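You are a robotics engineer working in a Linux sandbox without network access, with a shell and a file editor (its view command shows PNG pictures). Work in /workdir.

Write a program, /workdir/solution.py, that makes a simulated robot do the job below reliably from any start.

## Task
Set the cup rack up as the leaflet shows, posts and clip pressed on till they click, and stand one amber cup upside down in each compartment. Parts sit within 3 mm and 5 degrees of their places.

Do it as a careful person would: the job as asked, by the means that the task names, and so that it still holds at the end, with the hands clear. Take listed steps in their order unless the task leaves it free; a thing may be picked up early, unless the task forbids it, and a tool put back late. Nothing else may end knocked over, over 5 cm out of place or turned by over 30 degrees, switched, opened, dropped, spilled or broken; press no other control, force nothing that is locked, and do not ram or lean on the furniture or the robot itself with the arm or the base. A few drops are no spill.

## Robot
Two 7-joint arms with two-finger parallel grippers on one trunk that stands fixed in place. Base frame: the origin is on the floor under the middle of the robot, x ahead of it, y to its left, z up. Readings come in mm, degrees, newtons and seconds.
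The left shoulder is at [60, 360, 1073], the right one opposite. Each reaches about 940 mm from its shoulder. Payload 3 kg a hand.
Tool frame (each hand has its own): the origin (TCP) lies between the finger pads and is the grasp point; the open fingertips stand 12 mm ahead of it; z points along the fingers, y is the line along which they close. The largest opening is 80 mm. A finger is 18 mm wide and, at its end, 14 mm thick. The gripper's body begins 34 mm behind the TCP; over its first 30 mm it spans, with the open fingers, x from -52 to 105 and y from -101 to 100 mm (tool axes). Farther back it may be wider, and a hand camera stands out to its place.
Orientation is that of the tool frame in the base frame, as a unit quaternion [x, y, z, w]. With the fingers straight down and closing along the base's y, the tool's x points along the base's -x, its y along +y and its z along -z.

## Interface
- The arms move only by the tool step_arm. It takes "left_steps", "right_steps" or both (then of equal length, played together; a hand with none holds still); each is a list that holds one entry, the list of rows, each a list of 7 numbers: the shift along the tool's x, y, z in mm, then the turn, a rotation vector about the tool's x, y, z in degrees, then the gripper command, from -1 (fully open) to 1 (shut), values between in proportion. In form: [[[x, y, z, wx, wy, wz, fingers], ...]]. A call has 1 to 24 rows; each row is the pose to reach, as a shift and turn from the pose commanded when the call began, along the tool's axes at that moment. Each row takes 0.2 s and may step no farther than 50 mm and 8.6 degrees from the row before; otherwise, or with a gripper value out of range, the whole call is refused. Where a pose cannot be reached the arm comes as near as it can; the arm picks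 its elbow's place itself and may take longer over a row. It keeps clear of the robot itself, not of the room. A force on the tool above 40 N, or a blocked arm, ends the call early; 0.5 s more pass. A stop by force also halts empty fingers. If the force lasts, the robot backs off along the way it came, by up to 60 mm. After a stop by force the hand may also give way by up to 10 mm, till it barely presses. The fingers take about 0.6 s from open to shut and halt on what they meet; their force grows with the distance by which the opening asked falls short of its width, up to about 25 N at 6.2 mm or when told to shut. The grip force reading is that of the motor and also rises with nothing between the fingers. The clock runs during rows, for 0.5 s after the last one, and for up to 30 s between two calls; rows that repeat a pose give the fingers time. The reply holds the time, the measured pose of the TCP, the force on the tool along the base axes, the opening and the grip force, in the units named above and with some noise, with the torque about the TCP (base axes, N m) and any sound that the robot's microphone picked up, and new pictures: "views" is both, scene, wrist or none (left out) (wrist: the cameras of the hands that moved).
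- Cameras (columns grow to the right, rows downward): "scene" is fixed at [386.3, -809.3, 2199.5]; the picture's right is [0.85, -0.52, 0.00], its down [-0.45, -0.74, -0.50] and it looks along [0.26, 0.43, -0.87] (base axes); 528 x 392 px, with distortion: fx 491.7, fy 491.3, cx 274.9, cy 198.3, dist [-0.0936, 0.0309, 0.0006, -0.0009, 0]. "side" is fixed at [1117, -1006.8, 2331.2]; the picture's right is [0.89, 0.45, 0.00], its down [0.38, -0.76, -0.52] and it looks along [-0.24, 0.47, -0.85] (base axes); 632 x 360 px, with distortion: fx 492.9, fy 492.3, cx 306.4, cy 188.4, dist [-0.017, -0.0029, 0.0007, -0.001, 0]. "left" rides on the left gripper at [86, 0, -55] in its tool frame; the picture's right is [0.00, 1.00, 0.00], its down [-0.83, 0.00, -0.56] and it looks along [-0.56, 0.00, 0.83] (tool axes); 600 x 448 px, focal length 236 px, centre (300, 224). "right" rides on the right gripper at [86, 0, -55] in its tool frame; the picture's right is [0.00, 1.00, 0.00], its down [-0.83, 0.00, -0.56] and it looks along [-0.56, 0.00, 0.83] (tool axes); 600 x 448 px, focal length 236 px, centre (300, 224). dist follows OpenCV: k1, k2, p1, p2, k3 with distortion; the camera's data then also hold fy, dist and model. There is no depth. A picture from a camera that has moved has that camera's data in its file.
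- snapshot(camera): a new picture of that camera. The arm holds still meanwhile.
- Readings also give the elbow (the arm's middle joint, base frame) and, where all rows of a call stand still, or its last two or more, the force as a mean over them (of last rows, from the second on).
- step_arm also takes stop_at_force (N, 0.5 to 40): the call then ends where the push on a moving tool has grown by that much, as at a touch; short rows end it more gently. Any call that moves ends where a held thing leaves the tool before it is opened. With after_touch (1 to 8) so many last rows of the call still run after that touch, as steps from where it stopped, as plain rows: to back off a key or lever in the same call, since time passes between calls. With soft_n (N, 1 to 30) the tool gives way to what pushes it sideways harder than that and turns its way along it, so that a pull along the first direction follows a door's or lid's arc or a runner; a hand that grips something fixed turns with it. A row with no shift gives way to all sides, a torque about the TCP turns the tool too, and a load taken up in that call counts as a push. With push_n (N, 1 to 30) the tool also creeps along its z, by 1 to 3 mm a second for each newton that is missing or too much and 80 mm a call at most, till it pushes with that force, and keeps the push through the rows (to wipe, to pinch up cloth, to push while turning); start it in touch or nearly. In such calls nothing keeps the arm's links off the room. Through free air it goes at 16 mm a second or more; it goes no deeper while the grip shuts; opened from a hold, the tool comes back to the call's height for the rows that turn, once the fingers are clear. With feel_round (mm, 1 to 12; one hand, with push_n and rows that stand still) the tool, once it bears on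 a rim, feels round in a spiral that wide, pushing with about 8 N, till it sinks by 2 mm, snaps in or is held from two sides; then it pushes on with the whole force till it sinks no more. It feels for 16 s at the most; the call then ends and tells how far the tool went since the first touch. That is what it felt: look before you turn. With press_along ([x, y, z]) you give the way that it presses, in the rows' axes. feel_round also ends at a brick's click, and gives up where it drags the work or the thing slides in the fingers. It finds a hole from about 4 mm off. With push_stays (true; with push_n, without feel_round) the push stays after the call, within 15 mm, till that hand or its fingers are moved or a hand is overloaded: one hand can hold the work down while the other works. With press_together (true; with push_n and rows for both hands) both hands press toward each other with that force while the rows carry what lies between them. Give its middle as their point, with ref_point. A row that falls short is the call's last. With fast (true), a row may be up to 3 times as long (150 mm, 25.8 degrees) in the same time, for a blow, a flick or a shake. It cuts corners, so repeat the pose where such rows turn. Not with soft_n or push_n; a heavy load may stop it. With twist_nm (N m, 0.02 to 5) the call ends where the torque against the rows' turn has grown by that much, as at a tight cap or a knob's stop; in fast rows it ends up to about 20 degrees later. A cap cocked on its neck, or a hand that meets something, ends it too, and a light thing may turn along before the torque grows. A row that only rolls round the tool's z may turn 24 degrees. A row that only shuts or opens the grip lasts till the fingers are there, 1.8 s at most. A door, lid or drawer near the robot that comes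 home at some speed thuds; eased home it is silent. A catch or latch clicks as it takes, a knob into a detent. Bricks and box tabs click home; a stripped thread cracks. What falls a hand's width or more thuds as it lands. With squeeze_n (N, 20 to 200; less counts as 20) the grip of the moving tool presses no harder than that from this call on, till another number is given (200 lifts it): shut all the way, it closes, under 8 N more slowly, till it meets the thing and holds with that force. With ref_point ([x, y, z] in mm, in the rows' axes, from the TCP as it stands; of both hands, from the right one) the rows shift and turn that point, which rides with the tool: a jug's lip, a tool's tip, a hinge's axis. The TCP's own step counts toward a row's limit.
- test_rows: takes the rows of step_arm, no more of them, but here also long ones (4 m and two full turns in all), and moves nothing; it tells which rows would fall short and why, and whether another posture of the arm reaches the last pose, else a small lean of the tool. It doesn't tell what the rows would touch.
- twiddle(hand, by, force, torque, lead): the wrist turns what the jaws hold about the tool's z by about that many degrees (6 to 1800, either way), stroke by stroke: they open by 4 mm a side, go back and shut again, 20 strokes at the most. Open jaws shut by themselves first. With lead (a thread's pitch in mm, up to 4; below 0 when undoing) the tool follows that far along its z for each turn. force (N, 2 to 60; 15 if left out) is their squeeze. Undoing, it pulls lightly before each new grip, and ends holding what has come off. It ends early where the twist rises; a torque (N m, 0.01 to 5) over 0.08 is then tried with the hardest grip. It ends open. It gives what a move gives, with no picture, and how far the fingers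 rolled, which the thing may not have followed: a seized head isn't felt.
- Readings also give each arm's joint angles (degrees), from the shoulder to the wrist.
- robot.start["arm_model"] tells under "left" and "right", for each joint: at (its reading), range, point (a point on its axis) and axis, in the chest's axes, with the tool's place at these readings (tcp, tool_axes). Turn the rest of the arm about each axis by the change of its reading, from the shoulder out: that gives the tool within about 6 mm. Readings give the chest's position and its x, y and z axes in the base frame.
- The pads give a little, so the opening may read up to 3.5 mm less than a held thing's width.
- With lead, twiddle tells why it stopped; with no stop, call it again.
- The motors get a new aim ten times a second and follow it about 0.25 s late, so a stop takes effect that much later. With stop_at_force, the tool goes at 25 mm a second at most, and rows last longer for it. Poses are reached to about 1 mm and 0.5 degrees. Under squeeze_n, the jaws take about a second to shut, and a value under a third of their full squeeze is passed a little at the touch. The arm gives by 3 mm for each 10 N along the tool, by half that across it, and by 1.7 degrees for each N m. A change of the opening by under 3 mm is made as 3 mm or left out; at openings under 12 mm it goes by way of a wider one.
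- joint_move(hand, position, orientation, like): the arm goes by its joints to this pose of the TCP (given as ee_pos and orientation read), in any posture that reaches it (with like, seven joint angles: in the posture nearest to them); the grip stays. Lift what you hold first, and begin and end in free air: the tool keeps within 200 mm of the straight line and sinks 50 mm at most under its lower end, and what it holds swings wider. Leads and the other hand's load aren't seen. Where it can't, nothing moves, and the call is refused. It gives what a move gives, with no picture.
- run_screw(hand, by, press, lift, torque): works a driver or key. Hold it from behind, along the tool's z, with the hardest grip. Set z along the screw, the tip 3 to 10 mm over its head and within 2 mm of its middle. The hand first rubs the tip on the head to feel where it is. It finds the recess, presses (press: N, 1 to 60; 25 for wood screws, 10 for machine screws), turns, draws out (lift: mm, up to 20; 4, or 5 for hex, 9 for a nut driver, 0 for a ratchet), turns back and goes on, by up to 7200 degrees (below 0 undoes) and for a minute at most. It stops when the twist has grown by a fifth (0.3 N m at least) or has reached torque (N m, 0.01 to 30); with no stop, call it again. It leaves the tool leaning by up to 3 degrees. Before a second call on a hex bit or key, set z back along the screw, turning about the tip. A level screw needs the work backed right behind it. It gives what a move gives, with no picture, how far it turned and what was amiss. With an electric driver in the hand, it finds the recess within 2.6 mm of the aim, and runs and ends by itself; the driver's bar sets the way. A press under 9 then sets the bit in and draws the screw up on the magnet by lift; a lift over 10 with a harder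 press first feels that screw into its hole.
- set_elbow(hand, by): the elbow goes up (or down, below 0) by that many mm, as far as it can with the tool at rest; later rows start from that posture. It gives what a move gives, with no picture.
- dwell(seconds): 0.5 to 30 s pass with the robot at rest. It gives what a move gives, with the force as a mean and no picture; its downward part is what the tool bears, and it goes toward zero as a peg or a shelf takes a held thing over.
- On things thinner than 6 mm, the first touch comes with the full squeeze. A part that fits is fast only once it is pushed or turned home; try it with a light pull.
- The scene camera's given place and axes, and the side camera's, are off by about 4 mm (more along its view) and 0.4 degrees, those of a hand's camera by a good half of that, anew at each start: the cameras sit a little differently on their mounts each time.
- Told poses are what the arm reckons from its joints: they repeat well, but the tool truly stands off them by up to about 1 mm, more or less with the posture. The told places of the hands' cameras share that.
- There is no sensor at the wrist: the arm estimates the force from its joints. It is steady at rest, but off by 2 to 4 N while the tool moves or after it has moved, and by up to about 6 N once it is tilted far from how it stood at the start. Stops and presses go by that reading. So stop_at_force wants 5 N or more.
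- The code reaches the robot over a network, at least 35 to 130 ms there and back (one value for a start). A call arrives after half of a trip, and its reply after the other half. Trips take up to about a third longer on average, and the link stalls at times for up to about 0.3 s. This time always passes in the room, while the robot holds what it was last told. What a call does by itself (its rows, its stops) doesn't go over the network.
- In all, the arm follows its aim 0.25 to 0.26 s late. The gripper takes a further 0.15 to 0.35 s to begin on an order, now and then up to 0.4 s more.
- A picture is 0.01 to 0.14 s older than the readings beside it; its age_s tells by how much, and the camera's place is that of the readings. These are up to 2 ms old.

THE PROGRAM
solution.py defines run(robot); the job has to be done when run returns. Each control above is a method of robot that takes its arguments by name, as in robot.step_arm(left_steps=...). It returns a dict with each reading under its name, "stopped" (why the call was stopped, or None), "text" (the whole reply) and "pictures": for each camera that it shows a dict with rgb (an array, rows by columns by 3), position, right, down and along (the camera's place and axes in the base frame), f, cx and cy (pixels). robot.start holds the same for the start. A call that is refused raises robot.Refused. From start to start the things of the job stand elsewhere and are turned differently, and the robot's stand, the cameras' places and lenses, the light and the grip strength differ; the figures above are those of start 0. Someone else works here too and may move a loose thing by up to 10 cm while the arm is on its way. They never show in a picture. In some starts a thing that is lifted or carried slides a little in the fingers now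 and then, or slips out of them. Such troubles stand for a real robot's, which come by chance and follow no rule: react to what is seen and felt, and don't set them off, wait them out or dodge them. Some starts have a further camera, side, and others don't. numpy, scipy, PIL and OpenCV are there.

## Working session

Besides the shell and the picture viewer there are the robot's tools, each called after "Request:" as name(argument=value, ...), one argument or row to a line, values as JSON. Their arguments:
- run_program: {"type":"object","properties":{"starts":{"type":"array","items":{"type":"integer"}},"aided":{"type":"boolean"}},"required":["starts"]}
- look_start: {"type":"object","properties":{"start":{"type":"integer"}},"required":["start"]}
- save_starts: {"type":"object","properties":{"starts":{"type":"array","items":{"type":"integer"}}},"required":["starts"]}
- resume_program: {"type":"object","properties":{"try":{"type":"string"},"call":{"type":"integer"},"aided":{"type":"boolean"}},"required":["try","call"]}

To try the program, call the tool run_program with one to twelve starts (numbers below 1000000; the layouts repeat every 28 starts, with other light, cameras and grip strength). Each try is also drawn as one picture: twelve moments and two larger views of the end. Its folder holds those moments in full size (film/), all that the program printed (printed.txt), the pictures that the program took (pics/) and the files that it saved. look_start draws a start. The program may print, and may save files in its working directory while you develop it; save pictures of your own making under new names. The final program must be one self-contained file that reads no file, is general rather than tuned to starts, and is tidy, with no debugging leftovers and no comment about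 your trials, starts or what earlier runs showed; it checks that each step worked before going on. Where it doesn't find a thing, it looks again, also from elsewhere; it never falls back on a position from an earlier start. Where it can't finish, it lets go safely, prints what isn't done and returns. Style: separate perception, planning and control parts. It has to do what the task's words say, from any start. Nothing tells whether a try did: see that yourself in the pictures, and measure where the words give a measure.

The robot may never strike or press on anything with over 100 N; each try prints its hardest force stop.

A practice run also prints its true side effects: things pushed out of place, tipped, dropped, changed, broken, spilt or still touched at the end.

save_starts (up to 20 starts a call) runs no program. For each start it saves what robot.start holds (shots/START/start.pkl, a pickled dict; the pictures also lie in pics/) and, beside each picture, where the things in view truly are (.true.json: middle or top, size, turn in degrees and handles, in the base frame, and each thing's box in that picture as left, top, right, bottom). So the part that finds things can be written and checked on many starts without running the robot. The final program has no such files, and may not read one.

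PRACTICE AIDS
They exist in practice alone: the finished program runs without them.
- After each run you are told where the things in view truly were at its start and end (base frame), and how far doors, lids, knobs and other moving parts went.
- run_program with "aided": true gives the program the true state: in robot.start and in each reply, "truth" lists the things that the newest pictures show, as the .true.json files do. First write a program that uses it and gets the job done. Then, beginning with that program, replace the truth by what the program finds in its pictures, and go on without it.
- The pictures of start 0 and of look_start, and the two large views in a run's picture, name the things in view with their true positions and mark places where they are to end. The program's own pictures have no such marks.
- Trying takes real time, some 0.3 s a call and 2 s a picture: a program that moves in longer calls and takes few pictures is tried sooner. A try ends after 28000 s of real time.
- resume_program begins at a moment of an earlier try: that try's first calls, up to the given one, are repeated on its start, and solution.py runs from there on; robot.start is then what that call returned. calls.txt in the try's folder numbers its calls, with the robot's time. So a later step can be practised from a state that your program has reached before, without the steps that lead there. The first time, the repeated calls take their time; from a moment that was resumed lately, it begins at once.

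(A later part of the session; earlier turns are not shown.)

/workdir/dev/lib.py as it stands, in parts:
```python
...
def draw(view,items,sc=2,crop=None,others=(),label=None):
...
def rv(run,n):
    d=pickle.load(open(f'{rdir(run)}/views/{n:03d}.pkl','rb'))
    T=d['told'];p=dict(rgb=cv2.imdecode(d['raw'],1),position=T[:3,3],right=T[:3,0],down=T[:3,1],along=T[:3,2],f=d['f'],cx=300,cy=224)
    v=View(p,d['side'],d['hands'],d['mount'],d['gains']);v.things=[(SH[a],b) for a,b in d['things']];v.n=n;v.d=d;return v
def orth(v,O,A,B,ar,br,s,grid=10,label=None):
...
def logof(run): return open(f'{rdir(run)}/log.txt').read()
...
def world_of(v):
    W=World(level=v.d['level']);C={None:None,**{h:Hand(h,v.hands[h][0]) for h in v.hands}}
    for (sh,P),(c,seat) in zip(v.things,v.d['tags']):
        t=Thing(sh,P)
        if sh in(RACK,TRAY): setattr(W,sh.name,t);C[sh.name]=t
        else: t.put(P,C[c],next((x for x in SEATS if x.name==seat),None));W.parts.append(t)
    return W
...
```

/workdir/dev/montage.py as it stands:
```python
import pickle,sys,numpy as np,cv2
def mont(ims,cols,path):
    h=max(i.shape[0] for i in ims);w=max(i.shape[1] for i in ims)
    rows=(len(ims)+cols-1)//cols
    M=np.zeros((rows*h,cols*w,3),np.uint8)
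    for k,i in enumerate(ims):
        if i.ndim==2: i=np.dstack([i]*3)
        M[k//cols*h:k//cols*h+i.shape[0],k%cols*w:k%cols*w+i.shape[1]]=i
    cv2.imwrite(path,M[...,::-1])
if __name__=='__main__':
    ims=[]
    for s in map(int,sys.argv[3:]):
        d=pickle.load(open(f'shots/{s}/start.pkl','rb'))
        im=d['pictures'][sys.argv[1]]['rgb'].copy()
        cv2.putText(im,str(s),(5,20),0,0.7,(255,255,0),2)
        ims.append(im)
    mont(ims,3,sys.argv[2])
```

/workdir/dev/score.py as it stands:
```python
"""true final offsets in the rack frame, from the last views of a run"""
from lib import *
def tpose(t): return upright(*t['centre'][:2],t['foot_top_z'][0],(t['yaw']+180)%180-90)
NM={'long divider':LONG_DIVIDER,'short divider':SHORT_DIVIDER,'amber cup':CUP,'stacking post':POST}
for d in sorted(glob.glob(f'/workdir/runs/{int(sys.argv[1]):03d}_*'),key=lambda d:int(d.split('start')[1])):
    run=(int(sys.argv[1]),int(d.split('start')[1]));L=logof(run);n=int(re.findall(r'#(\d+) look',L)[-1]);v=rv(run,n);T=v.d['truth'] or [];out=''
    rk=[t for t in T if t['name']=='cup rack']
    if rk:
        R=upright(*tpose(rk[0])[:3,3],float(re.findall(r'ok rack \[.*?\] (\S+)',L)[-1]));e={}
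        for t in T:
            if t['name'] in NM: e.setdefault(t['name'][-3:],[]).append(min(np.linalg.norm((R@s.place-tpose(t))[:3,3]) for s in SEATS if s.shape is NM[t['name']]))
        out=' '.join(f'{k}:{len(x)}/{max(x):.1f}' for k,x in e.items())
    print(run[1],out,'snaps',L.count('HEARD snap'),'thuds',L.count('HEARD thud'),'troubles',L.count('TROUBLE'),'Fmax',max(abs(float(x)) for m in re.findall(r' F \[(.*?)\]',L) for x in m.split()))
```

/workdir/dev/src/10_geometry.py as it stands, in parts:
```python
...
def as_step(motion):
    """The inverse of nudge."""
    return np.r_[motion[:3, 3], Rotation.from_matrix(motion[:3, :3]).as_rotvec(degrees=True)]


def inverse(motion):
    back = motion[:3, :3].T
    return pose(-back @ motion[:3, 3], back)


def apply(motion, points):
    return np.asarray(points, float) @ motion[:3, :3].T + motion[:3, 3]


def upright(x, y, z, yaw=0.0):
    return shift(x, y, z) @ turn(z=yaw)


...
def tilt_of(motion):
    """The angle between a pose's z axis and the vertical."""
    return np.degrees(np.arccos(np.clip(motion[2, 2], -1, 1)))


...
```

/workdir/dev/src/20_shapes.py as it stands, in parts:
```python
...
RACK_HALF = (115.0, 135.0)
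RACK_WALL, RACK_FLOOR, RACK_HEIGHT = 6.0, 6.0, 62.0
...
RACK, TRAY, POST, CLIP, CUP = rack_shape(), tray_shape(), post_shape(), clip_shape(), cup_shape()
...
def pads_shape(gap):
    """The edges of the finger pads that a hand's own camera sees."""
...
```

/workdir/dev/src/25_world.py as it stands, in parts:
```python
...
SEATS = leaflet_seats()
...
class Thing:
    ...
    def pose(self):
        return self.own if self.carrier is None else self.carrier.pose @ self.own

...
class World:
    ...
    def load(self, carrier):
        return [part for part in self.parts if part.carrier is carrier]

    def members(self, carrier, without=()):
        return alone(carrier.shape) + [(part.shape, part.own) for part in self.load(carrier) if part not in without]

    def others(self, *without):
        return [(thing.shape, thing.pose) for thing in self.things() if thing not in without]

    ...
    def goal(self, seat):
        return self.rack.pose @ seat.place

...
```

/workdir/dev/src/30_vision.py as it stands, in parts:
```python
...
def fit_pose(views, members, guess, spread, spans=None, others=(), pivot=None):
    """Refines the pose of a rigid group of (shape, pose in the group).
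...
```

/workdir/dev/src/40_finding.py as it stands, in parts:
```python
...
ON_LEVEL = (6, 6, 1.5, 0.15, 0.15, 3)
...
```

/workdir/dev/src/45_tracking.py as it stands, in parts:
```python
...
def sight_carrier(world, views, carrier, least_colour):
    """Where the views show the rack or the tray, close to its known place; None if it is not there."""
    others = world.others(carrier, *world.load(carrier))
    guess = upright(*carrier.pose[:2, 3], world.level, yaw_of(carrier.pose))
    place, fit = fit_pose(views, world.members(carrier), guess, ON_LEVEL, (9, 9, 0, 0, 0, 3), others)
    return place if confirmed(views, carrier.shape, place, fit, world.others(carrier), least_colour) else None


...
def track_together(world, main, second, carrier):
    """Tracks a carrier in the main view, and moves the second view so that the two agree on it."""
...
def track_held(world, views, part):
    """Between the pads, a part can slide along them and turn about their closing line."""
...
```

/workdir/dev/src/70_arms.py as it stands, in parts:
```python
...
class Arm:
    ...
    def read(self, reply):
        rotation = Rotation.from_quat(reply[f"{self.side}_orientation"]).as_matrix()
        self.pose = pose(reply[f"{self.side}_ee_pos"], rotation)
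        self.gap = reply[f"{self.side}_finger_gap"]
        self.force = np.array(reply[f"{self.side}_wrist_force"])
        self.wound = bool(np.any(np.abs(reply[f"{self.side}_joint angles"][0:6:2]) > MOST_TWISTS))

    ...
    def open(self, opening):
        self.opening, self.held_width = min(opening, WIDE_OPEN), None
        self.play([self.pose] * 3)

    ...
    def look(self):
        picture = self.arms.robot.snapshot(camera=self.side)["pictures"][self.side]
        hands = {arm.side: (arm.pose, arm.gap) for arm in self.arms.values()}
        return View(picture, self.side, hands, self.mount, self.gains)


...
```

```bash
cd /workdir/dev; python3 score.py 16; awk '/^== clip/{n++} n>=1&&n<=2' ../runs/016_start42/log.txt | cut -c1-190 | head -50
```

```text
42 der:4/1.6 cup:9/293.0 ost:2/1.7 snaps 4 thuds 0 troubles 6 Fmax 20.2
43 der:4/0.5 cup:9/1.0 ost:2/0.3 snaps 5 thuds 0 troubles 1 Fmax 23.3
44 der:4/0.8 cup:9/1.2 ost:2/0.3 snaps 5 thuds 0 troubles 0 Fmax 24.5
45 der:4/1.0 cup:9/1.9 ost:2/0.6 snaps 5 thuds 0 troubles 1 Fmax 20.7
56 der:4/0.4 cup:9/1.6 ost:2/0.9 snaps 5 thuds 0 troubles 0 Fmax 21.1
57 der:4/0.7 cup:9/1.4 ost:2/1.4 snaps 5 thuds 0 troubles 1 Fmax 19.6
58 der:4/0.8 cup:9/1.7 ost:2/1.2 snaps 5 thuds 1 troubles 3 Fmax 21.4
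59 der:4/0.4 cup:9/2.7 ost:2/0.7 snaps 5 thuds 0 troubles 1 Fmax 23.5
60 der:4/1.0 cup:9/1.4 ost:2/0.8 snaps 5 thuds 0 troubles 2 Fmax 21.1
61 der:4/0.9 cup:9/1.4 ost:2/0.4 snaps 5 thuds 0 troubles 0 Fmax 23.8
62 der:4/1.3 cup:9/2.0 ost:2/0.7 snaps 5 thuds 0 troubles 0 Fmax 19.4
63 der:4/0.5 cup:9/2.2 ost:2/0.3 snaps 5 thuds 0 troubles 2 Fmax 24.3
== clip
#185 t370 w494 attempt/go L [ 587.5 -122.8  839.7] g 12.6 F [ 1.  -0.3  1. ] j 35 45 9  
#186 t372 w496 stand_by/go R [ 528.2 -277.8  927.3] g 79.8 F [-0.3 -1.7 -0.7] j -12 0 18  
#187 look L insert/both_views
#188 look R insert/both_views
    ok rack [ 699.  -123.8  740.5] -0.2 d [ 0.1 -0.   0.2  0.1  0.3 -0. ] s 0.47 1252 c 0.99 0.31
    ok rack [ 697.8 -123.3  740.5] 0.1 d [-1.1  0.5  0.2 -0.2  0.1  0.3] s 0.45 1539 c 0.96 0.8
    ok clip [ 586.2 -127.2  816.1] 0.5 d [-2.7 -0.4 -3.5  0.7 -3.2 -0.8] s 0.21 178 c 0.86 0.63
#189 t375 w501 attempt/insert L [ 588.4 -120.3  836.9] g 12.6 F [ 0.8  0.5 -0.3] j 36 46 7  
#190 look L insert/both_views
#191 look R insert/both_views
    ok rack [ 699.  -124.   740.7] -0.2 d [-0.  -0.2  0.4  0.   0.3 -0. ] s 0.44 1262 c 0.99 0.28
    ok rack [ 697.9 -123.2  740.4] 0.1 d [-1.1  0.6  0.1 -0.2  0.1  0.3] s 0.45 1504 c 0.96 0.78
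    ok clip [ 587.  -123.8  814. ] 1.0 d [-0.5 -0.5 -1.3 -0.   0.9 -1.3] s 0.23 179 c 0.73 0.63
#192 t378 w507 insert/feel L [ 588.8 -120.1  829.4] g 12.6 F [ 0.  -0.7 -0.5] j 36 47 8  8 (left hand): the force on the tool changed by as much as was asked
#193 t380 w509 insert/rise L [ 588.6 -119.4  836.1] g 12.6 F [-0.8  0.4 -1.9] j 35 46 8  
#194 look L insert/both_views
#195 look R insert/both_views
    ok rack [ 699.  -123.8  740.9] -0.2 d [-0.   0.2  0.5  0.1  0.3 -0. ] s 0.43 1247 c 1.0 0.27
    ok rack [ 697.9 -123.2  740.4] 0.1 d [-1.1  0.8  0.1 -0.2  0.   0.3] s 0.45 1503 c 0.97 0.78
    ok clip [ 586.8 -123.1  813.7] -0.3 d [-0.  -0.1 -0.4 -0.   0.  -0. ] s 0.19 201 c 0.77 0.63
#196 t383 w515 insert/feel L [ 588.9 -120.4  829.2] g 12.6 F [ 0.6  0.2 -1.2] j 35 47 8  8 (left hand): the force on the tool changed by as much as was asked
#197 t384 w516 insert/rise L [ 588.9 -120.   836.2] g 12.6 F [ 0.2 -0.5 -1.4] j 35 46 8  
#198 look L insert/both_views
#199 look R insert/both_views
    ok rack [ 699.  -124.   740.7] -0.2 d [-0.  -0.2  0.4  0.1  0.3  0. ] s 0.43 1243 c 1.0 0.27
    ok rack [ 698.  -123.2  740.4] 0.1 d [-1.   0.5  0.  -0.2  0.   0.3] s 0.45 1508 c 0.97 0.78
    ok clip [ 587.  -124.5  813.3] -0.4 d [-0.7 -0.1  0.4 -0.   0.  -0. ] s 0.22 194 c 0.74 0.63
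#200 t387 w522 insert/feel L [ 589.  -119.6  829.5] g 12.6 F [-1.4  0.4 -0.9] j 36 47 8  9 (left hand): the force on the tool changed by as much as was asked
#201 t388 w524 insert/rise L [ 588.8 -119.4  835.6] g 12.6 F [-1.2  0.7 -2. ] j 35 46 8  
TROUBLE the clip does not go in
== looking again
#202 t390 w525 back_off/open L [ 588.8 -119.5  835.4] g 12.6 F [-1.3  0.7 -2.1] j 35 46 8  
#203 t392 w528 back_off/rise L [ 589.  -119.3  906. ] g 12.6 F [ 1.2 -0.2 -2.1] j 35 40 9  
#204 t394 w531 stand_by/go L [ 641.2  -62.3 1047. ] g 12.6 F [-0.2 -1.2 -1.2] j 35 41 2  
#205 look L review_carrier/overviews
#206 t396 w535 stand_by/go L [ 622.5 -134.6  987.6] g 12.6 F [-1.7  1.   0.2] j 42 44 -3  
#207 look L review_carrier/overviews
    ok rack [ 698.8 -124.   740.7] -0.1 d [-0.2 -0.1 -0.  -0.1 -0.3  0.1] s 0.48 4276 c 0.92 0.78
== clip
#208 t408 w557 attempt/go L [ 588.2 -119.3  835.4] g 12.6 F [ 0.5 -0.5 -0.1] j 34 46 9  
#209 look L insert/both_views
#210 look R insert/both_views
    ok rack [ 699.2 -123.9  740.6] -0.2 d [ 0.4  0.1  0.3  0.1  0.3 -0.1] s 0.44 1242 c 0.99 0.3
    ok rack [ 697.9 -123.3  740.3] 0.1 d [-0.9  0.8 -0.  -0.2  0.1  0.3] s 0.45 1512 c 0.97 0.8
    ok clip [ 586.6 -123.9  813. ] 0.2 d [-0.   0.  -0.5 -0.   0.  -0. ] s 0.22 204 c 0.75 0.63
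#211 t412 w563 insert/feel L [ 589.8 -119.5  829.1] g 12.6 F [ 0.3 -0.8 -1.4] j 34 47 10  9 (left hand): the force on the tool changed by as much as was asked
#212 t413 w565 insert/rise L [ 589.1 -118.7  835.9] g 12.6 F [ 0.5 -0.6 -2.2] j 34 46 10  
#213 look L insert/both_views
#214 look R insert/both_views
```

```bash
cd /workdir/dev; grep -n -B12 "^#185" ../runs/016_start42/log.txt | cut -c1-150 | grep -v "^.*== " | tail -9; grep -h "ok clip" ../runs/016_*/log.txt ../runs/011_*/log.txt| awk '{for(i=1;i<=NF;i++) if($i=="s") printf "%s ", $(i+1)}'; cat > x.py <<'E'
from lib import *
ims=[];run=(16,42)
for n in(187,194):
    vs=[rv(run,n+k) for k in(0,1)];W=world_of(vs[0]);track_together(W,*vs,W.rack);p=[p for p in W.parts if isinstance(p.carrier,Hand)][0];p0=p.pose
    track_held(W,vs,p);print(p.middle,tilt_of(p.pose),[(t['centre'],t['tilt'],t['yaw']) for v in vs for t in v.d['truth'] if 'clip' in t['name']])
    for v in vs: ims+=[draw(v,[],4,(p.middle,300,300)),draw(v,[(CLIP,p.pose),(CLIP,p0)][:1],4,(p.middle,300,300))]
mont(ims,4,'/tmp/a.png')
E
python3 x.py
```

```text
305-   plan left cost 0.85 lean 0.14 roll -85.45 -47.69 spare 136.35 89.71 cpu 0.01
306-#180 t358 w481 take/go L [685.6 141.9 826.4] g 27.9 F [-1.2  0.5 -0.4] j 12 38 7  
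307-#181 look L fetch/take
308-    ok tray [809.4 213.9 739.2] -14.6 d [ 0.5 -0.7 -1.1  0.   0.2  0. ] s 0.59 230 c 1.0 0.34
309-    ok clip [686.9 140.2 747.4] -15.6 d [ 0.  -0.3 -0.1 -0.  -0.  -1. ] s 0.58 117 c 1.0 1.0
310-#182 t362 w484 lower_fingers/feel L [687.5 140.2 774.9] g 27.9 F [-0.6 -0.8  0.6] j 12 45 7  
311-#183 t364 w485 grip/open L [687.5 140.3 774.9] g 12.6 F [-0.6 -0.9  0.3] j 12 45 7  
312-#184 t365 w488 fetch/rise L [687.5 139.8 800.4] g 12.6 F [-0.3 -0.6 -2.9] j 12 42 7  
314:#185 t370 w494 attempt/go L [ 587.5 -122.8  839.7] g 12.6 F [ 1.  -0.3  1. ] j 35 45 9  
0.58 0.21 0.23 0.19 0.22 0.22 0.19 0.21 0.22 0.22 0.19 0.22 0.2 0.22 0.2 0.22 0.21 0.22 0.2 0.24 0.2 0.23 0.22 0.23 0.21 0.58 0.44 0.44 0.49 0.4 0.4 0.58 0.48 0.41 0.53 0.41 0.44 0.42 0.24 0.33 0.44 0.42 0.61 0.43 0.44 0.5 0.44 0.4 0.59 0.41 0.44 0.53 0.42 0.46 0.52 0.39 0.35 0.46 0.22 0.53 0.39 0.42 0.47 0.25 0.23 0.35 0.37 0.2 0.55 0.43 0.41 0.32 0.36 0.49 0.2 0.41 0.3 0.23 0.35 0.24 0.35 0.22 0.4 0.2 0.34 0.26 0.34 0.23 0.4 0.19 0.52 0.44 0.42 0.5 0.4 0.39 0.42 0.28 0.64 0.42 0.5 0.41 0.22 0.41 0.27 0.43 0.25 0.39 0.22 0.4 0.27 0.4 0.28 0.38 0.2 0.41 0.25 0.36 0.27 0.37 0.26 0.33 0.23 0.58 0.41 0.38 0.59 0.34 0.36 0.56 0.45 0.49 0.55 0.46 0.43 [ 586.48 -126.33  831.08] 3.3533441520818235 []
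[ 586.93 -123.18  828.66] 0.4935604059738828 []
```

View /tmp/a.png

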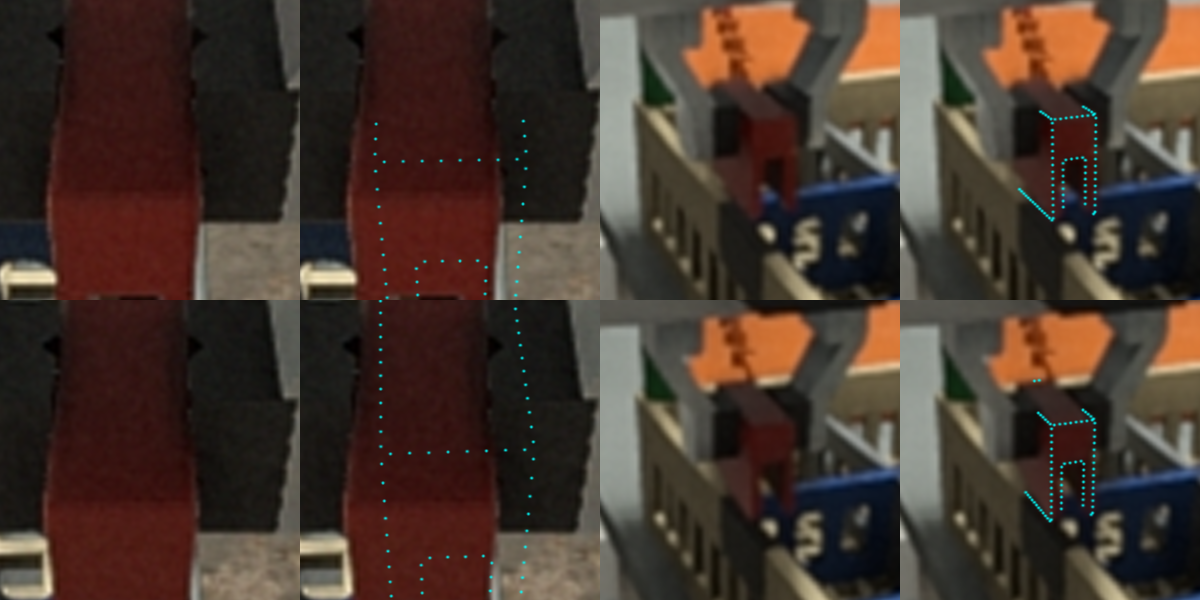

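```bash
cd /workdir/dev; cat > x.py <<'E'
from lib import *
ims=[];run=(16,42)
for n in(194,):
    vs=[rv(run,n+k) for k in(0,1)];W=world_of(vs[0]);track_together(W,*vs,W.rack);p=[p for p in W.parts if isinstance(p.carrier,Hand)][0];p0=p.pose
    print(as_step(vs[0].d['mount']),as_step(vs[1].d['mount']),W.rack.pose[:3,3],[(t['centre'],t['yaw']) for v in vs for t in v.d['truth'] if 'rack' in t['name']])
    print(W.goal(SEATS[8])[:3,3],vs[0].tool[:3,3])
    pads=(pads_shape(vs[0].gap),vs[0].tool)
    ims+=[draw(vs[0],[(RACK,W.rack.pose),pads],2,(p.middle,600,600)),draw(vs[1],[(RACK,W.rack.pose),pads],4,(p.middle,600,600))]
mont(ims,2,'/tmp/a.png')
for s in (42,43,44,45,56,57,58,59,60,61,62,63):
    L=logof((16,s));n=int(re.search(r'== clip\n.*\n.*\n#(\d+) look L insert',L)[1]) if re.search(r'== clip\n.*\n.*\n#(\d+) look L insert',L) else None
    if n: print(s,as_step(rv((16,s),n).d['mount']),re.search(r'#%d look.*\n.*\n.*?\[(.*?)\].*\n.*?\[(.*?)\].*\n.*? d (.*?) c '%n,L).groups())
E
python3 x.py
```

```text
[-0.   -0.52 -2.14  0.12 -0.06 -0.08] [ 0.89 -0.66 -0.46  0.07  0.01 -0.28] [ 698.98 -123.78  740.86] [([698.0, -124.0, 771.0], -90.0), ([698.0, -124.0, 771.0], -90.0)]
[ 587.25 -123.35  785.54] [ 588.6 -119.4  836.1]
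42 [-0.   -0.52 -2.14  0.12 -0.06 -0.08] (' 699.  -123.8  740.5', ' 697.8 -123.3  740.5', '[-2.7 -0.4 -3.5  0.7 -3.2 -0.8] s 0.21 178')
43 [-0.99 -2.21  1.04 -0.12 -0.08 -0.33] (' 699.3 -125.2  741.3', ' 697.9 -125.2  740.5', '[ 1.6  0.3 -2.  -0.   0.  -0. ] s 0.44 170')
44 [ 1.13  3.07 -2.26  0.23 -0.01  0.48] (' 696.3 -127.3  740.1', ' 696.9 -125.9  740.3', '[ 1.3  1.  -2.1  0.   0.   0. ] s 0.4 167')
45 [-1.23 -1.92  0.98  0.12  0.12  0.11] (' 697.4 -123.3  740.1', ' 696.6 -122.5  740.2', '[ 1.2  0.5 -1.2 -0.4  1.  -0.3] s 0.48 161')
56 [ 2.   -0.47 -2.78  0.11 -0.44  0.03] (' 697.  -123.7  742.2', ' 696.2 -124.3  741.7', '[ 0.8  0.9 -2.2  0.5 -0.5 -0.3] s 0.41 167')
57 [ 2.07 -0.26 -4.02  0.04 -0.19  0.49] (' 695.8 -121.4  740. ', ' 696.  -125.2  741.3', '[-0.3 -0.2  0.2  0.   0.  -0. ] s 0.44 162')
58 [ 0.06 -0.51 -0.77  0.05 -0.17 -0.43] (' 697.2 -122.4  741.4', ' 696.7 -123.4  740.9', '[ 1.4  0.9 -1.5 -0.   0.   0. ] s 0.43 162')
59 [ 4.28  2.09 -1.92  0.32 -0.26 -0.01] (' 697.2 -123.8  740.6', ' 696.9 -123.8  740. ', '[ 1.   0.9 -1.7 -0.   0.   0. ] s 0.44 165')
60 [ 1.43 -0.67  0.69  0.18  0.12 -0.04] (' 695.9 -124.5  740. ', ' 696.3 -124.6  738.6', '[ 1.7 -0.2 -0.6  0.   0.   0. ] s 0.41 161')
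61 [-0.16 -1.62 -1.23  0.01 -0.09  0.02] (' 697.3 -122.   740.3', ' 696.7 -123.3  740. ', '[-0.1  0.8 -0.8  0.   0.  -0. ] s 0.42 167')
62 [ 2.75 -0.58 -4.98 -0.03 -0.02  0.15] (' 693.5 -123.4  739.9', ' 695.2 -122.5  740.8', '[ 1.   0.6 -1.6 -0.   0.   0. ] s 0.39 166')
63 [ 0.9   0.71 -2.62  0.29 -0.03  0.06] (' 695.5 -122.7  740.4', ' 697.7 -123.3  740. ', '[ 1.1  0.6 -2.4  0.   0.   0. ] s 0.39 170')
```

View /tmp/a.png

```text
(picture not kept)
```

```bash
cd /workdir/dev; cat > x.py <<'E'
from lib import *
for run,n in(((16,42),188),((16,42),195),((16,42),194)):
    v=rv(run,n);W=world_of(v);c=W.rack;o=W.others(c,*W.load(c));g=upright(698.3,-124,W.level,0)
    for spread,spans in ((ON_LEVEL,(9,9,0,0,0,3)),(ON_LEVEL,(4,4,3,0,0,1.5)),((6,6,3,.6,.6,3),(4,4,3,0,0,1.5)),((6,6,3,.6,.6,3),(3,0,3,0,1,1.5))):
        p=g
        for k in range(3): p,f=fit_pose([v],W.members(c),p,spread,spans if k==0 else None,o)
        print(n,as_step(inverse(g)@p),round(f.support,3))
v=rv((16,42),195);W=world_of(v);p=sight_carrier(W,[v],W.rack,.1)
mont([draw(v,[(RACK,p)],3,(p[:3,3]+[-20,0,40],1100,640))],1,'/tmp/a.png')
E
python3 x.py
```

```text
188 [-0.49  0.63  0.12 -0.22  0.06  0.12] 0.456
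188 [-0.5   0.63  0.12 -0.21  0.06  0.12] 0.456
188 [-0.52  0.61  0.12 -0.22  0.07  0.11] 0.455
188 [-0.52  0.6   0.12 -0.23  0.07  0.12] 0.455
195 [-0.45  0.65  0.03 -0.23  0.06  0.1 ] 0.455
195 [-0.44  0.65  0.02 -0.23  0.06  0.1 ] 0.456
195 [-0.44  0.63  0.01 -0.24  0.06  0.11] 0.455
195 [-0.44  0.63  0.01 -0.24  0.06  0.1 ] 0.455
194 [ 0.62  0.27  0.56  0.09  0.39 -0.26] 0.432
194 [ 0.62  0.26  0.56  0.09  0.39 -0.26] 0.432
194 [ 0.62  0.27  0.57  0.09  0.4  -0.26] 0.432
194 [ 0.62  0.27  0.56  0.09  0.4  -0.26] 0.433
```

View /tmp/a.png

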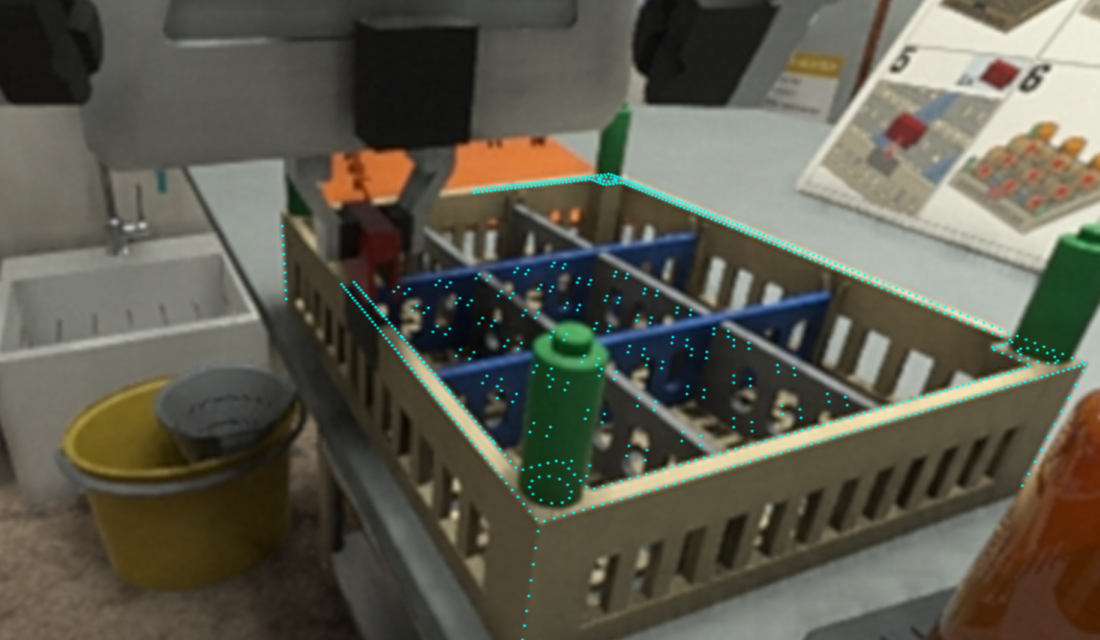

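```bash
cd /workdir/dev; cat > x.py <<'E'
from lib import *
ims=[]
for run,n in(((16,42),195),((16,42),194)):
    v=rv(run,n);W=world_of(v);p=sight_carrier(W,[v],W.rack,.1)
    ims.append(orth(v,apply(p,np.array([-RACK_HALF[0],0,RACK_HEIGHT])),p[:3,1],p[:3,0],(-140,140),(-12,16),4,4))
for s in (43,44,57,61):
    L=logof((16,s));n=int(re.search(r'== clip\n.*\n.*\n#(\d+) look L insert',L)[1])+1
    v=rv((16,s),n);W=world_of(v);p=sight_carrier(W,[v],W.rack,.1)
    ims.append(orth(v,apply(p,np.array([-RACK_HALF[0],0,RACK_HEIGHT])),p[:3,1],p[:3,0],(-140,140),(-12,16),4,0))
for k,(run,n) in enumerate((((16,42),195),((16,42),194))):
    v=rv(run,n);W=world_of(v);p=sight_carrier(W,[v],W.rack,.1)
    ims[k]=orth(v,apply(p,np.array([-RACK_HALF[0],0,RACK_HEIGHT])),p[:3,1],p[:3,0],(-140,140),(-12,16),4,0)
for im in ims:
    for b in (0,RACK_WALL): im[int((16-b)*4),::8]=(0,255,255)
mont(ims,1,'/tmp/a.png');print(RACK_WALL)
E
python3 x.py; grep -n "CLIP" src/20_shapes.py; grep -n "def rack_shape" -A32 src/20_shapes.py
```

```text
6.0
16:CLIP_HALF, CLIP_LEGS, CLIP_HEIGHT = 19.7, 18.0, 30.0
114:    side, slot, half, top = 6.5, 3.4, CLIP_HALF, CLIP_HEIGHT
116:                       polyline([(0, half, CLIP_LEGS), (slot, half, CLIP_LEGS), (slot, half, 3)], 2),
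118:    solids = [box((-side, side), (-half, half), (CLIP_LEGS, top))]
131:RACK, TRAY, POST, CLIP, CUP = rack_shape(), tray_shape(), post_shape(), clip_shape(), cup_shape()
134:DIVIDERS, PUSH_FITS = (LONG_DIVIDER, SHORT_DIVIDER), (POST, CLIP)
55:def rack_shape():
56-    (a, b), top = RACK_HALF, RACK_HEIGHT
57-    ia, ib = a - RACK_WALL, b - RACK_WALL
58-    quarter = [
59-        polyline([(a, 0, top), (a, b, top), (0, b, top)], 3),
60-        polyline([(ia, 0, top), (ia, b - 20, top), (a - 20, b - 20, top), (a - 20, ib, top), (0, ib, top)], 3,
61-                 bright=(1, 1, 0)),
62-        moved(circle(5.6, top, 12, bright_outside=1), *SOCKET),
63-        line((a, b, 3), (a, b, top), 6),
64-    ]
65-    mesh_x, mesh_y = CELL[0] / 5, CELL[1] / 6
66-    for i, j, side in product(range(1, 8, 2), range(0, 9, 2), (-1, 1)):
67-        x, y = i * mesh_x, (j + 0.5) * mesh_y
68-        quarter.append([[x + side * (mesh_x / 2 - 2), y, RACK_FLOOR, 0, 1, 0, side, 0, 0],
69-                        [x, y + side * (mesh_y / 2 - 2), RACK_FLOOR, 1, 0, 0, 0, side, 0]])
70-    solids = [box((s * ia, s * a), (-b, b), (0, top)) for s in (-1, 1)]
71-    solids += [box((-a, a), (s * ib, s * b), (0, top)) for s in (-1, 1)]
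72-    solids += [box((s * (a - 20), s * a), (t * (b - 20), t * b), (0, top)) for s in (-1, 1) for t in (-1, 1)]
73-    solids.append(box((-a, a), (-b, b), (0, RACK_FLOOR - 1)))
74-    rim = mirrored(moved(polyline([(a - 3, 20, top), (a - 3, b - 3, top), (0, b - 3, top)], 14), z=-12), 0, 1)
75-    return Shape("rack", "tan", solids, mirrored(np.vstack(quarter), 0, 1), rim[:, :3], height=top)
76-
77-
78-def tray_shape():
79-    """A plate with forks for the dividers, rings for the posts and a rib for the clip."""
80-    (a, b), top = TRAY_HALF, TRAY_HEIGHT
81-    edges = [mirrored(np.vstack([line((a, 0, top), (a, b - 14, top)), line((0, b, top), (a - 14, b, top))]), 0, 1)]
82-    edges += [moved(circle(8, top + POST_PEG, 8), FRONT_ROW, y) for y in RINGS]
83-    edges += [moved(line((0, -23, 18), (0, 23, 18), 6), FRONT_ROW + x, RIB, top) for x in (-3, 3)]
84-    edges += [moved(mirrored(line((5, 88, 14), (5, 104, 14), 5), 0, 1), x, 0, top) for x in FORK_ROWS]
85-    rim = mirrored(polyline([(a - 6, 0, top), (a - 6, b - 6, top), (0, b - 6, top)], 14), 0, 1)
86-    return Shape("tray", "orange", [box((-a, a), (-b, b), (0, top))], np.vstack(edges), rim[:, :3], height=top)
87-
```

View /tmp/a.png

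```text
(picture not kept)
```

```bash
cd /workdir/dev; awk '/^== left short/{n++} n>=2&&n<=3' ../runs/016_start43/log.txt | grep -v "look \|ok rack\|back_off\|stand_by" | cut -c1-130 | head -22; for s in 45 59 60 63; do echo "-- $s"; grep -B14 "TROUBLE the cup does not sit" ../runs/016_start$s/log.txt | grep -v "look \|ok rack\|TROUBLE\|stand_by" | cut -c1-125; done
```

```text
== left short divider
#124 t265 w410 clear_way/park R [ 640.8 -429.8 1001.3] g 55.0 F [ 0.4 -0.4  0.1] j -13 10 7  
#125 t268 w415 attempt/go L [707.  -96.6 875.2] g 3.3 F [-1.2  2.2 -2.3] j 34 62 2  
#126 t272 w419 attempt/go L [698.3 -81.5 852.5] g 3.3 F [0.3 2.8 0.7] j 42 58 -12  
    ok short divider [697.7 -81.6 812.8] -90.5 d [ 0.8 -0.6 -0.4 -0.  -0.   0.3] s 0.51 498 c 0.96 0.88
#130 t282 w435 insert/feel L [699.  -81.5 786.7] g 3.3 F [0.4 1.9 0.5] j 41 65 -11  19 (left hand): the force on the tool changed 
#131 t283 w437 release/open L [699.  -81.5 786.6] g 14.2 F [0.4 2.  0.4] j 41 65 -11  
#132 t285 w439 attempt/release L [699.1 -81.7 846.3] g 14.2 F [ 0.8  2.2 -3.1] j 41 59 -12  
    ok short divider [699. -81. 747.] -90.5 d [-0.1  0.6  0.6  0.   0.   0.1] s 0.46 547 c 0.95 0.88
    sits left short divider [0.6 0.1 0.6] [0.  0.  0.1]
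== sliding the tray back
   plan none cpu 0.0
   plan left cost 7.56 lean 0.0 roll 56.38 55.42 spare 219.02 156.67 cpu 0.13
#135 t289 w445 take/go L [625.9 217.7 848.8] g 33.3 F [-0.2  1.2  0.3] j 39 27 -24  
    ok tray [719.2 201.  740.9] -2.4 d [-4.7  0.1  0.5  0.2 -0.1  0.3] s 0.43 657 c 1.0 0.75
#137 t292 w448 lower_fingers/feel L [619.9 217.4 798.5] g 33.3 F [-2.3  2.3  1.6] j 37 33 -22  
#138 t294 w450 grip/open L [619.8 217.5 798.5] g 17.4 F [-2.4  2.5  1.6] j 37 33 -22  
#139 t297 w455 slide_back/drag L [688.8 214.  798.5] g 17.4 F [-3.2  2.7  0.7] j 33 41 -21  
#140 t298 w456 release/open L [689.  213.1 798.8] g 28.3 F [-1.2  2.2 -0.1] j 33 41 -21  
#141 t300 w457 drag/release L [689.3 213.2 859.4] g 28.3 F [-1.7  2.3 -1.2] j 35 35 -23  
    ok tray [786.9 194.4 740.9] -4.3 d [-1.7 -2.1  0.5  0.2 -0.2 -1.6] s 0.42 665 c 1.0 0.71
   plan right cost 4.93 lean 16.26 roll 0.79 6.81 spare 39.89 110.05 cpu 0.06
-- 45
    ok cup [ 774.5 -124.2  813.5] -0.0 d [-2.8 -0.2 -0.3 -0.  -0.   0. ] s 0.25 225 c 0.91 1.0
#213 t421 w560 insert/feel R [ 768.8 -126.3  827.6] g 47.3 F [-0.8 -0.4  3.7] j 15 53 4  
#214 t423 w562 release/open R [ 768.8 -126.3  827.6] g 58.1 F [-2.2  0.7 -0.8] j 15 53 4  
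#215 t425 w564 attempt/release R [ 768.3 -126.5  885.3] g 58.1 F [-2.1  1.  -1. ] j 14 47 4  
    ok cup [ 768.1 -126.4  746.2] -0.0 d [-2.5 -1.8 -0.8 -0.  -0.  -0. ] s 0.38 223 c 0.86 1.0
    OFF far middle cup [-2.5 -1.8 -0.8] [-0. -0. -0.]
-- 59
    ok cup [ 773.2 -122.2  813.1] 0.4 d [-2.8  0.3  0.5 -0.  -0.  -0. ] s 0.24 223 c 0.86 1.0
#216 t423 w558 insert/feel R [ 768.8 -125.9  827.7] g 47.2 F [-1.2  1.9  5.5] j 16 53 3  
#217 t425 w560 release/open R [ 768.9 -125.8  827.7] g 58.2 F [0.1 2.  0.7] j 15 53 3  
#218 t427 w561 attempt/release R [ 768.2 -126.6  884.8] g 58.2 F [ 0.4 -0.3 -1. ] j 15 47 3  
    ok cup [ 769.1 -125.7  745.9] 0.3 d [-1.9 -1.6 -0.4  0.  -0.   0. ] s 0.37 236 c 0.86 1.0
    OFF far middle cup [-1.9 -1.6 -0.4] [ 0. -0.  0.]
-- 60
    ok cup [ 769.5 -124.1  814.2] -0.0 d [-1.1 -0.7 -1.1  0.  -0.   0. ] s 0.2 229 c 0.86 1.0
#222 t435 w570 insert/feel R [ 768.1 -125.4  826. ] g 47.5 F [-2.7  1.2  5.5] j 17 52 1  
#223 t437 w573 release/open R [ 768.2 -125.5  826. ] g 58.5 F [-1.5  1.3  0.1] j 17 52 1  
#224 t439 w574 attempt/release R [ 767.5 -125.4  883.1] g 58.5 F [-2.3  1.4 -2.2] j 17 47 1  
    ok cup [ 767.6 -127.2  745.9] 0.2 d [-1.2 -2.7 -0.2  0.  -0.   0. ] s 0.28 235 c 0.78 1.0
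    OFF far middle cup [-1.2 -2.7 -0.2] [ 0. -0.  0.]
--
    ok cup [ 696.2 -125.   812. ] 44.8 d [ 0.9 -0.   0.3 -0.  -0.  -0. ] s 0.31 241 c 0.87 1.0
#295 t583 w750 insert/feel R [ 699.8 -122.4  825.2] g 46.2 F [-1.5  0.8  0.9] j 18 42 2  19 (right hand): the force on the to
#296 t584 w751 release/open R [ 699.9 -122.5  825.2] g 57.3 F [-1.5  0.8  0.7] j 18 42 2  
#297 t586 w752 attempt/release R [ 699.8 -123.3  885.3] g 57.3 F [-0.5  1.5 -2.4] j 17 36 2  
    ok cup [ 693.1 -125.2  746.4] 44.8 d [-2.3  1.8  0.4 -0.  -0.  -0. ] s 0.29 235 c 0.74 1.0
    OFF middle middle cup [-2.9 -0.3  0.4] [-0. -0. -0.]
-- 63
    ok cup [ 699.8 -122.1  811.4] 29.5 d [-2.3 -0.2 -0.4 -0.  -0.   0. ] s 0.25 232 c 0.85 1.0
#277 t574 w744 insert/feel R [ 696.1 -125.   826. ] g 45.9 F [ 1.4 -1.3  4.1] j 14 41 6  
#278 t576 w746 release/open R [ 695.3 -124.9  822.9] g 57.0 F [ 0.  -0.9  0.8] j 15 41 6  
#279 t578 w747 attempt/release R [ 695.8 -124.5  883.5] g 57.0 F [ 1.5 -1.2 -0.1] j 14 35 6  
    ok cup [ 695.9 -124.7  744.7] 29.5 d [-2.1 -0.6 -0.2 -0.   0.   0. ] s 0.37 240 c 0.79 1.0
    OFF middle middle cup [-1.5 -1.6 -0.2] [-0.  0.  0.]
```

```bash
cd /workdir/dev; awk '/^== left short/{n++} n==1' ../runs/016_start43/log.txt | grep -v "look \|ok rack\|back_off\|stand_by" | cut -c1-125 | head -14; cat > x.py <<'E'
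from lib import *
fl=lambda s:np.array(s.split(),float)
R=[]
for f in glob.glob('/workdir/runs/01[16]_*/log.txt'):
    for blk in open(f).read().split('\n== ')[1:]:
        if not blk.split('\n')[0].endswith('cup'): continue
        m=re.search(r'attempt/go R \[(.*?)\].*?ok rack \[(.*?)\] (\S+).*?ok cup \[(.*?)\] \S+ d \[(.*?)\] s (\S+)[^\n]*\n[^\n]*insert/feel R \[(.*?)\].*?ok cup \[(.*?)\].*?(?:sits|OFF) (.*? cup) \[(.*?)\]',blk,re.S)
        if not m or blk.count('ok cup')!=2: continue
        a0,rk,yaw,c0,d,s,a1,c1,name,e=m.groups();a0,rk,c0,d,a1,c1,e=map(fl,(a0,rk,c0,d,a1,c1,e))
        goal=(upright(*rk,float(yaw))@next(x for x in SEATS if x.name==name).place)[:3,3]
        R.append([*d[:2],float(s),*(c0+a1-a0-goal)[:2],*e[:2]])
R=np.array(R);print(len(R));print('dx dy s armx army ex ey',R.mean(0),R.std(0))
for k in(5,6):
    A=np.c_[R[:,[0,1,3,4]],np.ones(len(R))];c=np.linalg.lstsq(A,R[:,k],rcond=None)[0];print(c,(R[:,k]-A@c).std())
E
python3 x.py
```

```text
== left short divider
#83 t176 w281 attempt/go L [695.8 -81.8 853.6] g 3.3 F [0.1 2.2 0.5] j 34 57 0  
    ok short divider [735.2 -81.5 815.8] 89.7 d [ 0.3  1.2  0.   0.  -0.4  0. ] s 0.58 531 c 0.94 0.93
#86 t180 w289 attempt/insert L [658.2 -80.5 850.8] g 3.3 F [ 0.   2.7 -0.3] j 34 50 1  
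    ok short divider [697.1 -80.6 812. ] 89.2 d [-0.5  0.3 -0.  -0.   0.   0. ] s 0.57 523 c 0.94 0.93
#89 t186 w298 insert/feel L [658.7 -80.9 802.6] g 3.3 F [-0.6  2.5  0.4] j 34 55 2  17 (left hand): the force on the tool cha
#90 t188 w301 insert/rise L [658.3 -80.5 851.9] g 3.3 F [-0.3  2.1 -1.7] j 34 50 2  
    ok short divider [696.4 -80.5 812.6] 89.8 d [ 0.5 -0.2  0.2 -0.   0.   0. ] s 0.55 527 c 0.94 0.93
#93 t194 w311 insert/feel L [658.4 -80.9 802.5] g 3.3 F [ 0.6  2.8 -0.2] j 34 55 1  16 (left hand): the force on the tool cha
#94 t196 w315 insert/rise L [658.7 -80.6 851.8] g 3.3 F [ 1.5  0.3 -1.5] j 34 50 2  
    ok short divider [697.  -80.3 813. ] 89.7 d [ 0.1  0.2 -0.3 -0.  -0.   0. ] s 0.54 526 c 0.94 0.93
#97 t202 w325 insert/feel L [659.3 -81.1 802.3] g 3.3 F [-0.8  2.7  0.9] j 34 55 2  16 (left hand): the force on the tool cha
#98 t204 w328 insert/rise L [658.9 -80.8 851.3] g 3.3 F [ 0.3  3.  -2.8] j 34 50 2  
TROUBLE the short divider does not go in
17
dx dy s armx army ex ey [ -0.6   -0.02   0.26 -74.02 107.15  -0.26  -0.62] [ 1.06  0.37  0.03 62.59 79.61  0.94  0.88]
[ 0.74  0.1  -0.    0.    0.04] 0.3780603509284012
[ 0.37  0.58 -0.   -0.   -0.57] 0.6027421727479176
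```

```bash
cd /workdir/dev; sed -n '/^#98 /,/^#124 /p' ../runs/016_start43/log.txt | grep -v "look \|ok rack\|back_off\|stand_by" | cut -c1-125 | head -24; grep -B6 "^#8[0-2] " ../runs/016_start43/log.txt | grep "plan\|ok short" | cut -c1-125;  cat > x.py <<'E'
from lib import *
fl=lambda s:np.array(s.split(),float)
R=[]
for f in glob.glob('/workdir/runs/01[16]_*/log.txt'):
    for blk in open(f).read().split('\n== ')[1:]:
        name=blk.split('\n')[0]
        if not name.endswith('cup') or blk.count('ok cup')!=2 or 'insert/feel R' not in blk or 'attempt/go R' not in blk: continue
        a0=fl(re.findall(r'attempt/go R \[(.*?)\]',blk)[-1]);a1=fl(re.findall(r'insert/feel R \[(.*?)\]',blk)[-1])
        rk,yaw=re.findall(r'ok rack \[(.*?)\] (\S+)',blk)[0];c0,d,s=re.findall(r'ok cup \[(.*?)\] \S+ d \[(.*?)\] s (\S+)',blk)[0]
        e=re.findall(r'(?:sits|OFF) .*? cup \[(.*?)\]',blk)
        if not e: continue
        rk,c0,d,e=map(fl,(rk,c0,d,e[0]))
        goal=(upright(*rk,float(yaw))@next(x for x in SEATS if x.name==name).place)[:3,3]
        R.append([*d[:2],float(s),*(c0+a1-a0-goal)[:2],*e[:2]])
R=np.array(R);print(len(R));print('dx dy s armx army ex ey',R.mean(0),R.std(0))
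for k in(5,6):
    A=np.c_[R[:,[0,1,3,4]],np.ones(len(R))];c=np.linalg.lstsq(A,R[:,k],rcond=None)[0];print(c,(R[:,k]-A@c).std())
print(np.percentile(np.hypot(R[:,5],R[:,6]),[50,90,97,100]));print(R[abs(R[:,0])>1.8][:,[0,2,5,6]].tolist())
E
python3 x.py
```

```text
#98 t204 w328 insert/rise L [658.9 -80.8 851.3] g 3.3 F [ 0.3  3.  -2.8] j 34 50 2  
TROUBLE the short divider does not go in
TEXT "time: 204.2\nleft_ee_pos: [658.9, -80.8, 851.3]\nleft_orientation: [0.008, 1.0, -0.006, -0.016]\nleft_wrist_force: [0.3
== looking again
#105 t221 w359 hand_over/park R [ 640.2 -430.2 1000.3] g 58.9 F [ 1.1  0.2 -0.6] j -10 10 3  
#106 t224 w364 hand_over/go L [645.7 124.5 894.9] g 3.3 F [ 0.7 -2.  -1.3] j -8 29 23  
#107 t229 w369 attempt/hand_over R [734.3  72.9 926.5] g 58.9 F [-0.3  1.3 -0.6] j 9 50 25  
    ok short divider [685.9  97.6 867.7] 90.0 d [-0.  0.  0.  0.  0.  0.] s 0.54 397 c 0.94 0.68
#110 t234 w374 hand_over/feel R [732.3 114.1 884.2] g 58.9 F [0.  0.5 0.1] j 15 58 23  
#111 t235 w376 grip/open R [732.6 114.2 884.4] g 43.0 F [0.4 0.5 0.2] j 15 58 23  
#112 t237 w378 hand_over/open L [646.2 124.7 895.3] g 15.3 F [ 0.1 -2.4 -2. ] j -8 29 23  
#113 t239 w381 attempt/hand_over L [645.3 217.  985.8] g 15.3 F [-1.1 -2.7 -3.4] j -15 16 20  
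#114 t242 w384 hand_over/park L [ 640.5  430.8 1000.4] g 19.3 F [-1.8  1.6 -0.8] j -12 10 5  
#115 t245 w387 hand_over/go R [ 763.5 -126.4  883.5] g 43.0 F [0.8 2.1 0.3] j -8 48 24  
#116 t249 w391 attempt/hand_over L [ 683.3  194.3 1002. ] g 19.3 F [-1.4  3.7 -0.8] j -7 20 23  
#117 t252 w396 attempt/hand_over L [715.3 -72.4 940.4] g 19.3 F [ 0.  -1.7 -2.1] j -9 56 50  
    ok short divider [ 716.  -142.5  868.4] 90.4 d [ 0. -0.  0. -0. -0.  0.] s 0.67 402 c 0.98 0.75
#120 t257 w402 hand_over/feel L [ 716.4 -113.7  896.3] g 19.3 F [ 0.8 -0.4 -2.1] j -1 63 47  
#121 t258 w404 grip/open L [ 716.4 -113.6  896.4] g 3.3 F [ 0.7 -0.7 -1.5] j -1 63 47  
#122 t260 w405 hand_over/open R [ 763.9 -126.8  883. ] g 55.0 F [0.8 0.8 0.1] j -8 48 24  
#123 t263 w408 attempt/hand_over R [ 763.9 -219.4  975.3] g 55.0 F [0.  1.5 0.6] j -16 38 23  
== left short divider
#124 t265 w410 clear_way/park R [ 640.8 -429.8 1001.3] g 55.0 F [ 0.4 -0.4  0.1] j -13 10 7  
   plan left cost 9.04 lean 0.13 roll -80.58 34.28 spare 12.96 28.16 cpu 0.35
    ok short divider [827.3 235.6 748.1] -2.8 d [-0.4 -1.1  0.4  2.2  0.6 -0.1] s 0.77 209 c 1.0 0.8
17
dx dy s armx army ex ey [-0.6  -0.02  0.26  0.49  0.1  -0.26 -0.62] [1.06 0.37 0.03 0.29 0.33 0.94 0.88]
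[ 0.83  0.19  0.28 -0.28  0.13] 0.3575285355444118
[ 0.48  0.73 -0.08 -0.03 -0.27] 0.611152250452759
[0.7  2.67 3.02 3.08]
[[-2.8, 0.24, -1.9, -1.6], [-2.8, 0.25, -2.5, -1.8], [-2.3, 0.25, -1.5, -1.6]]
```

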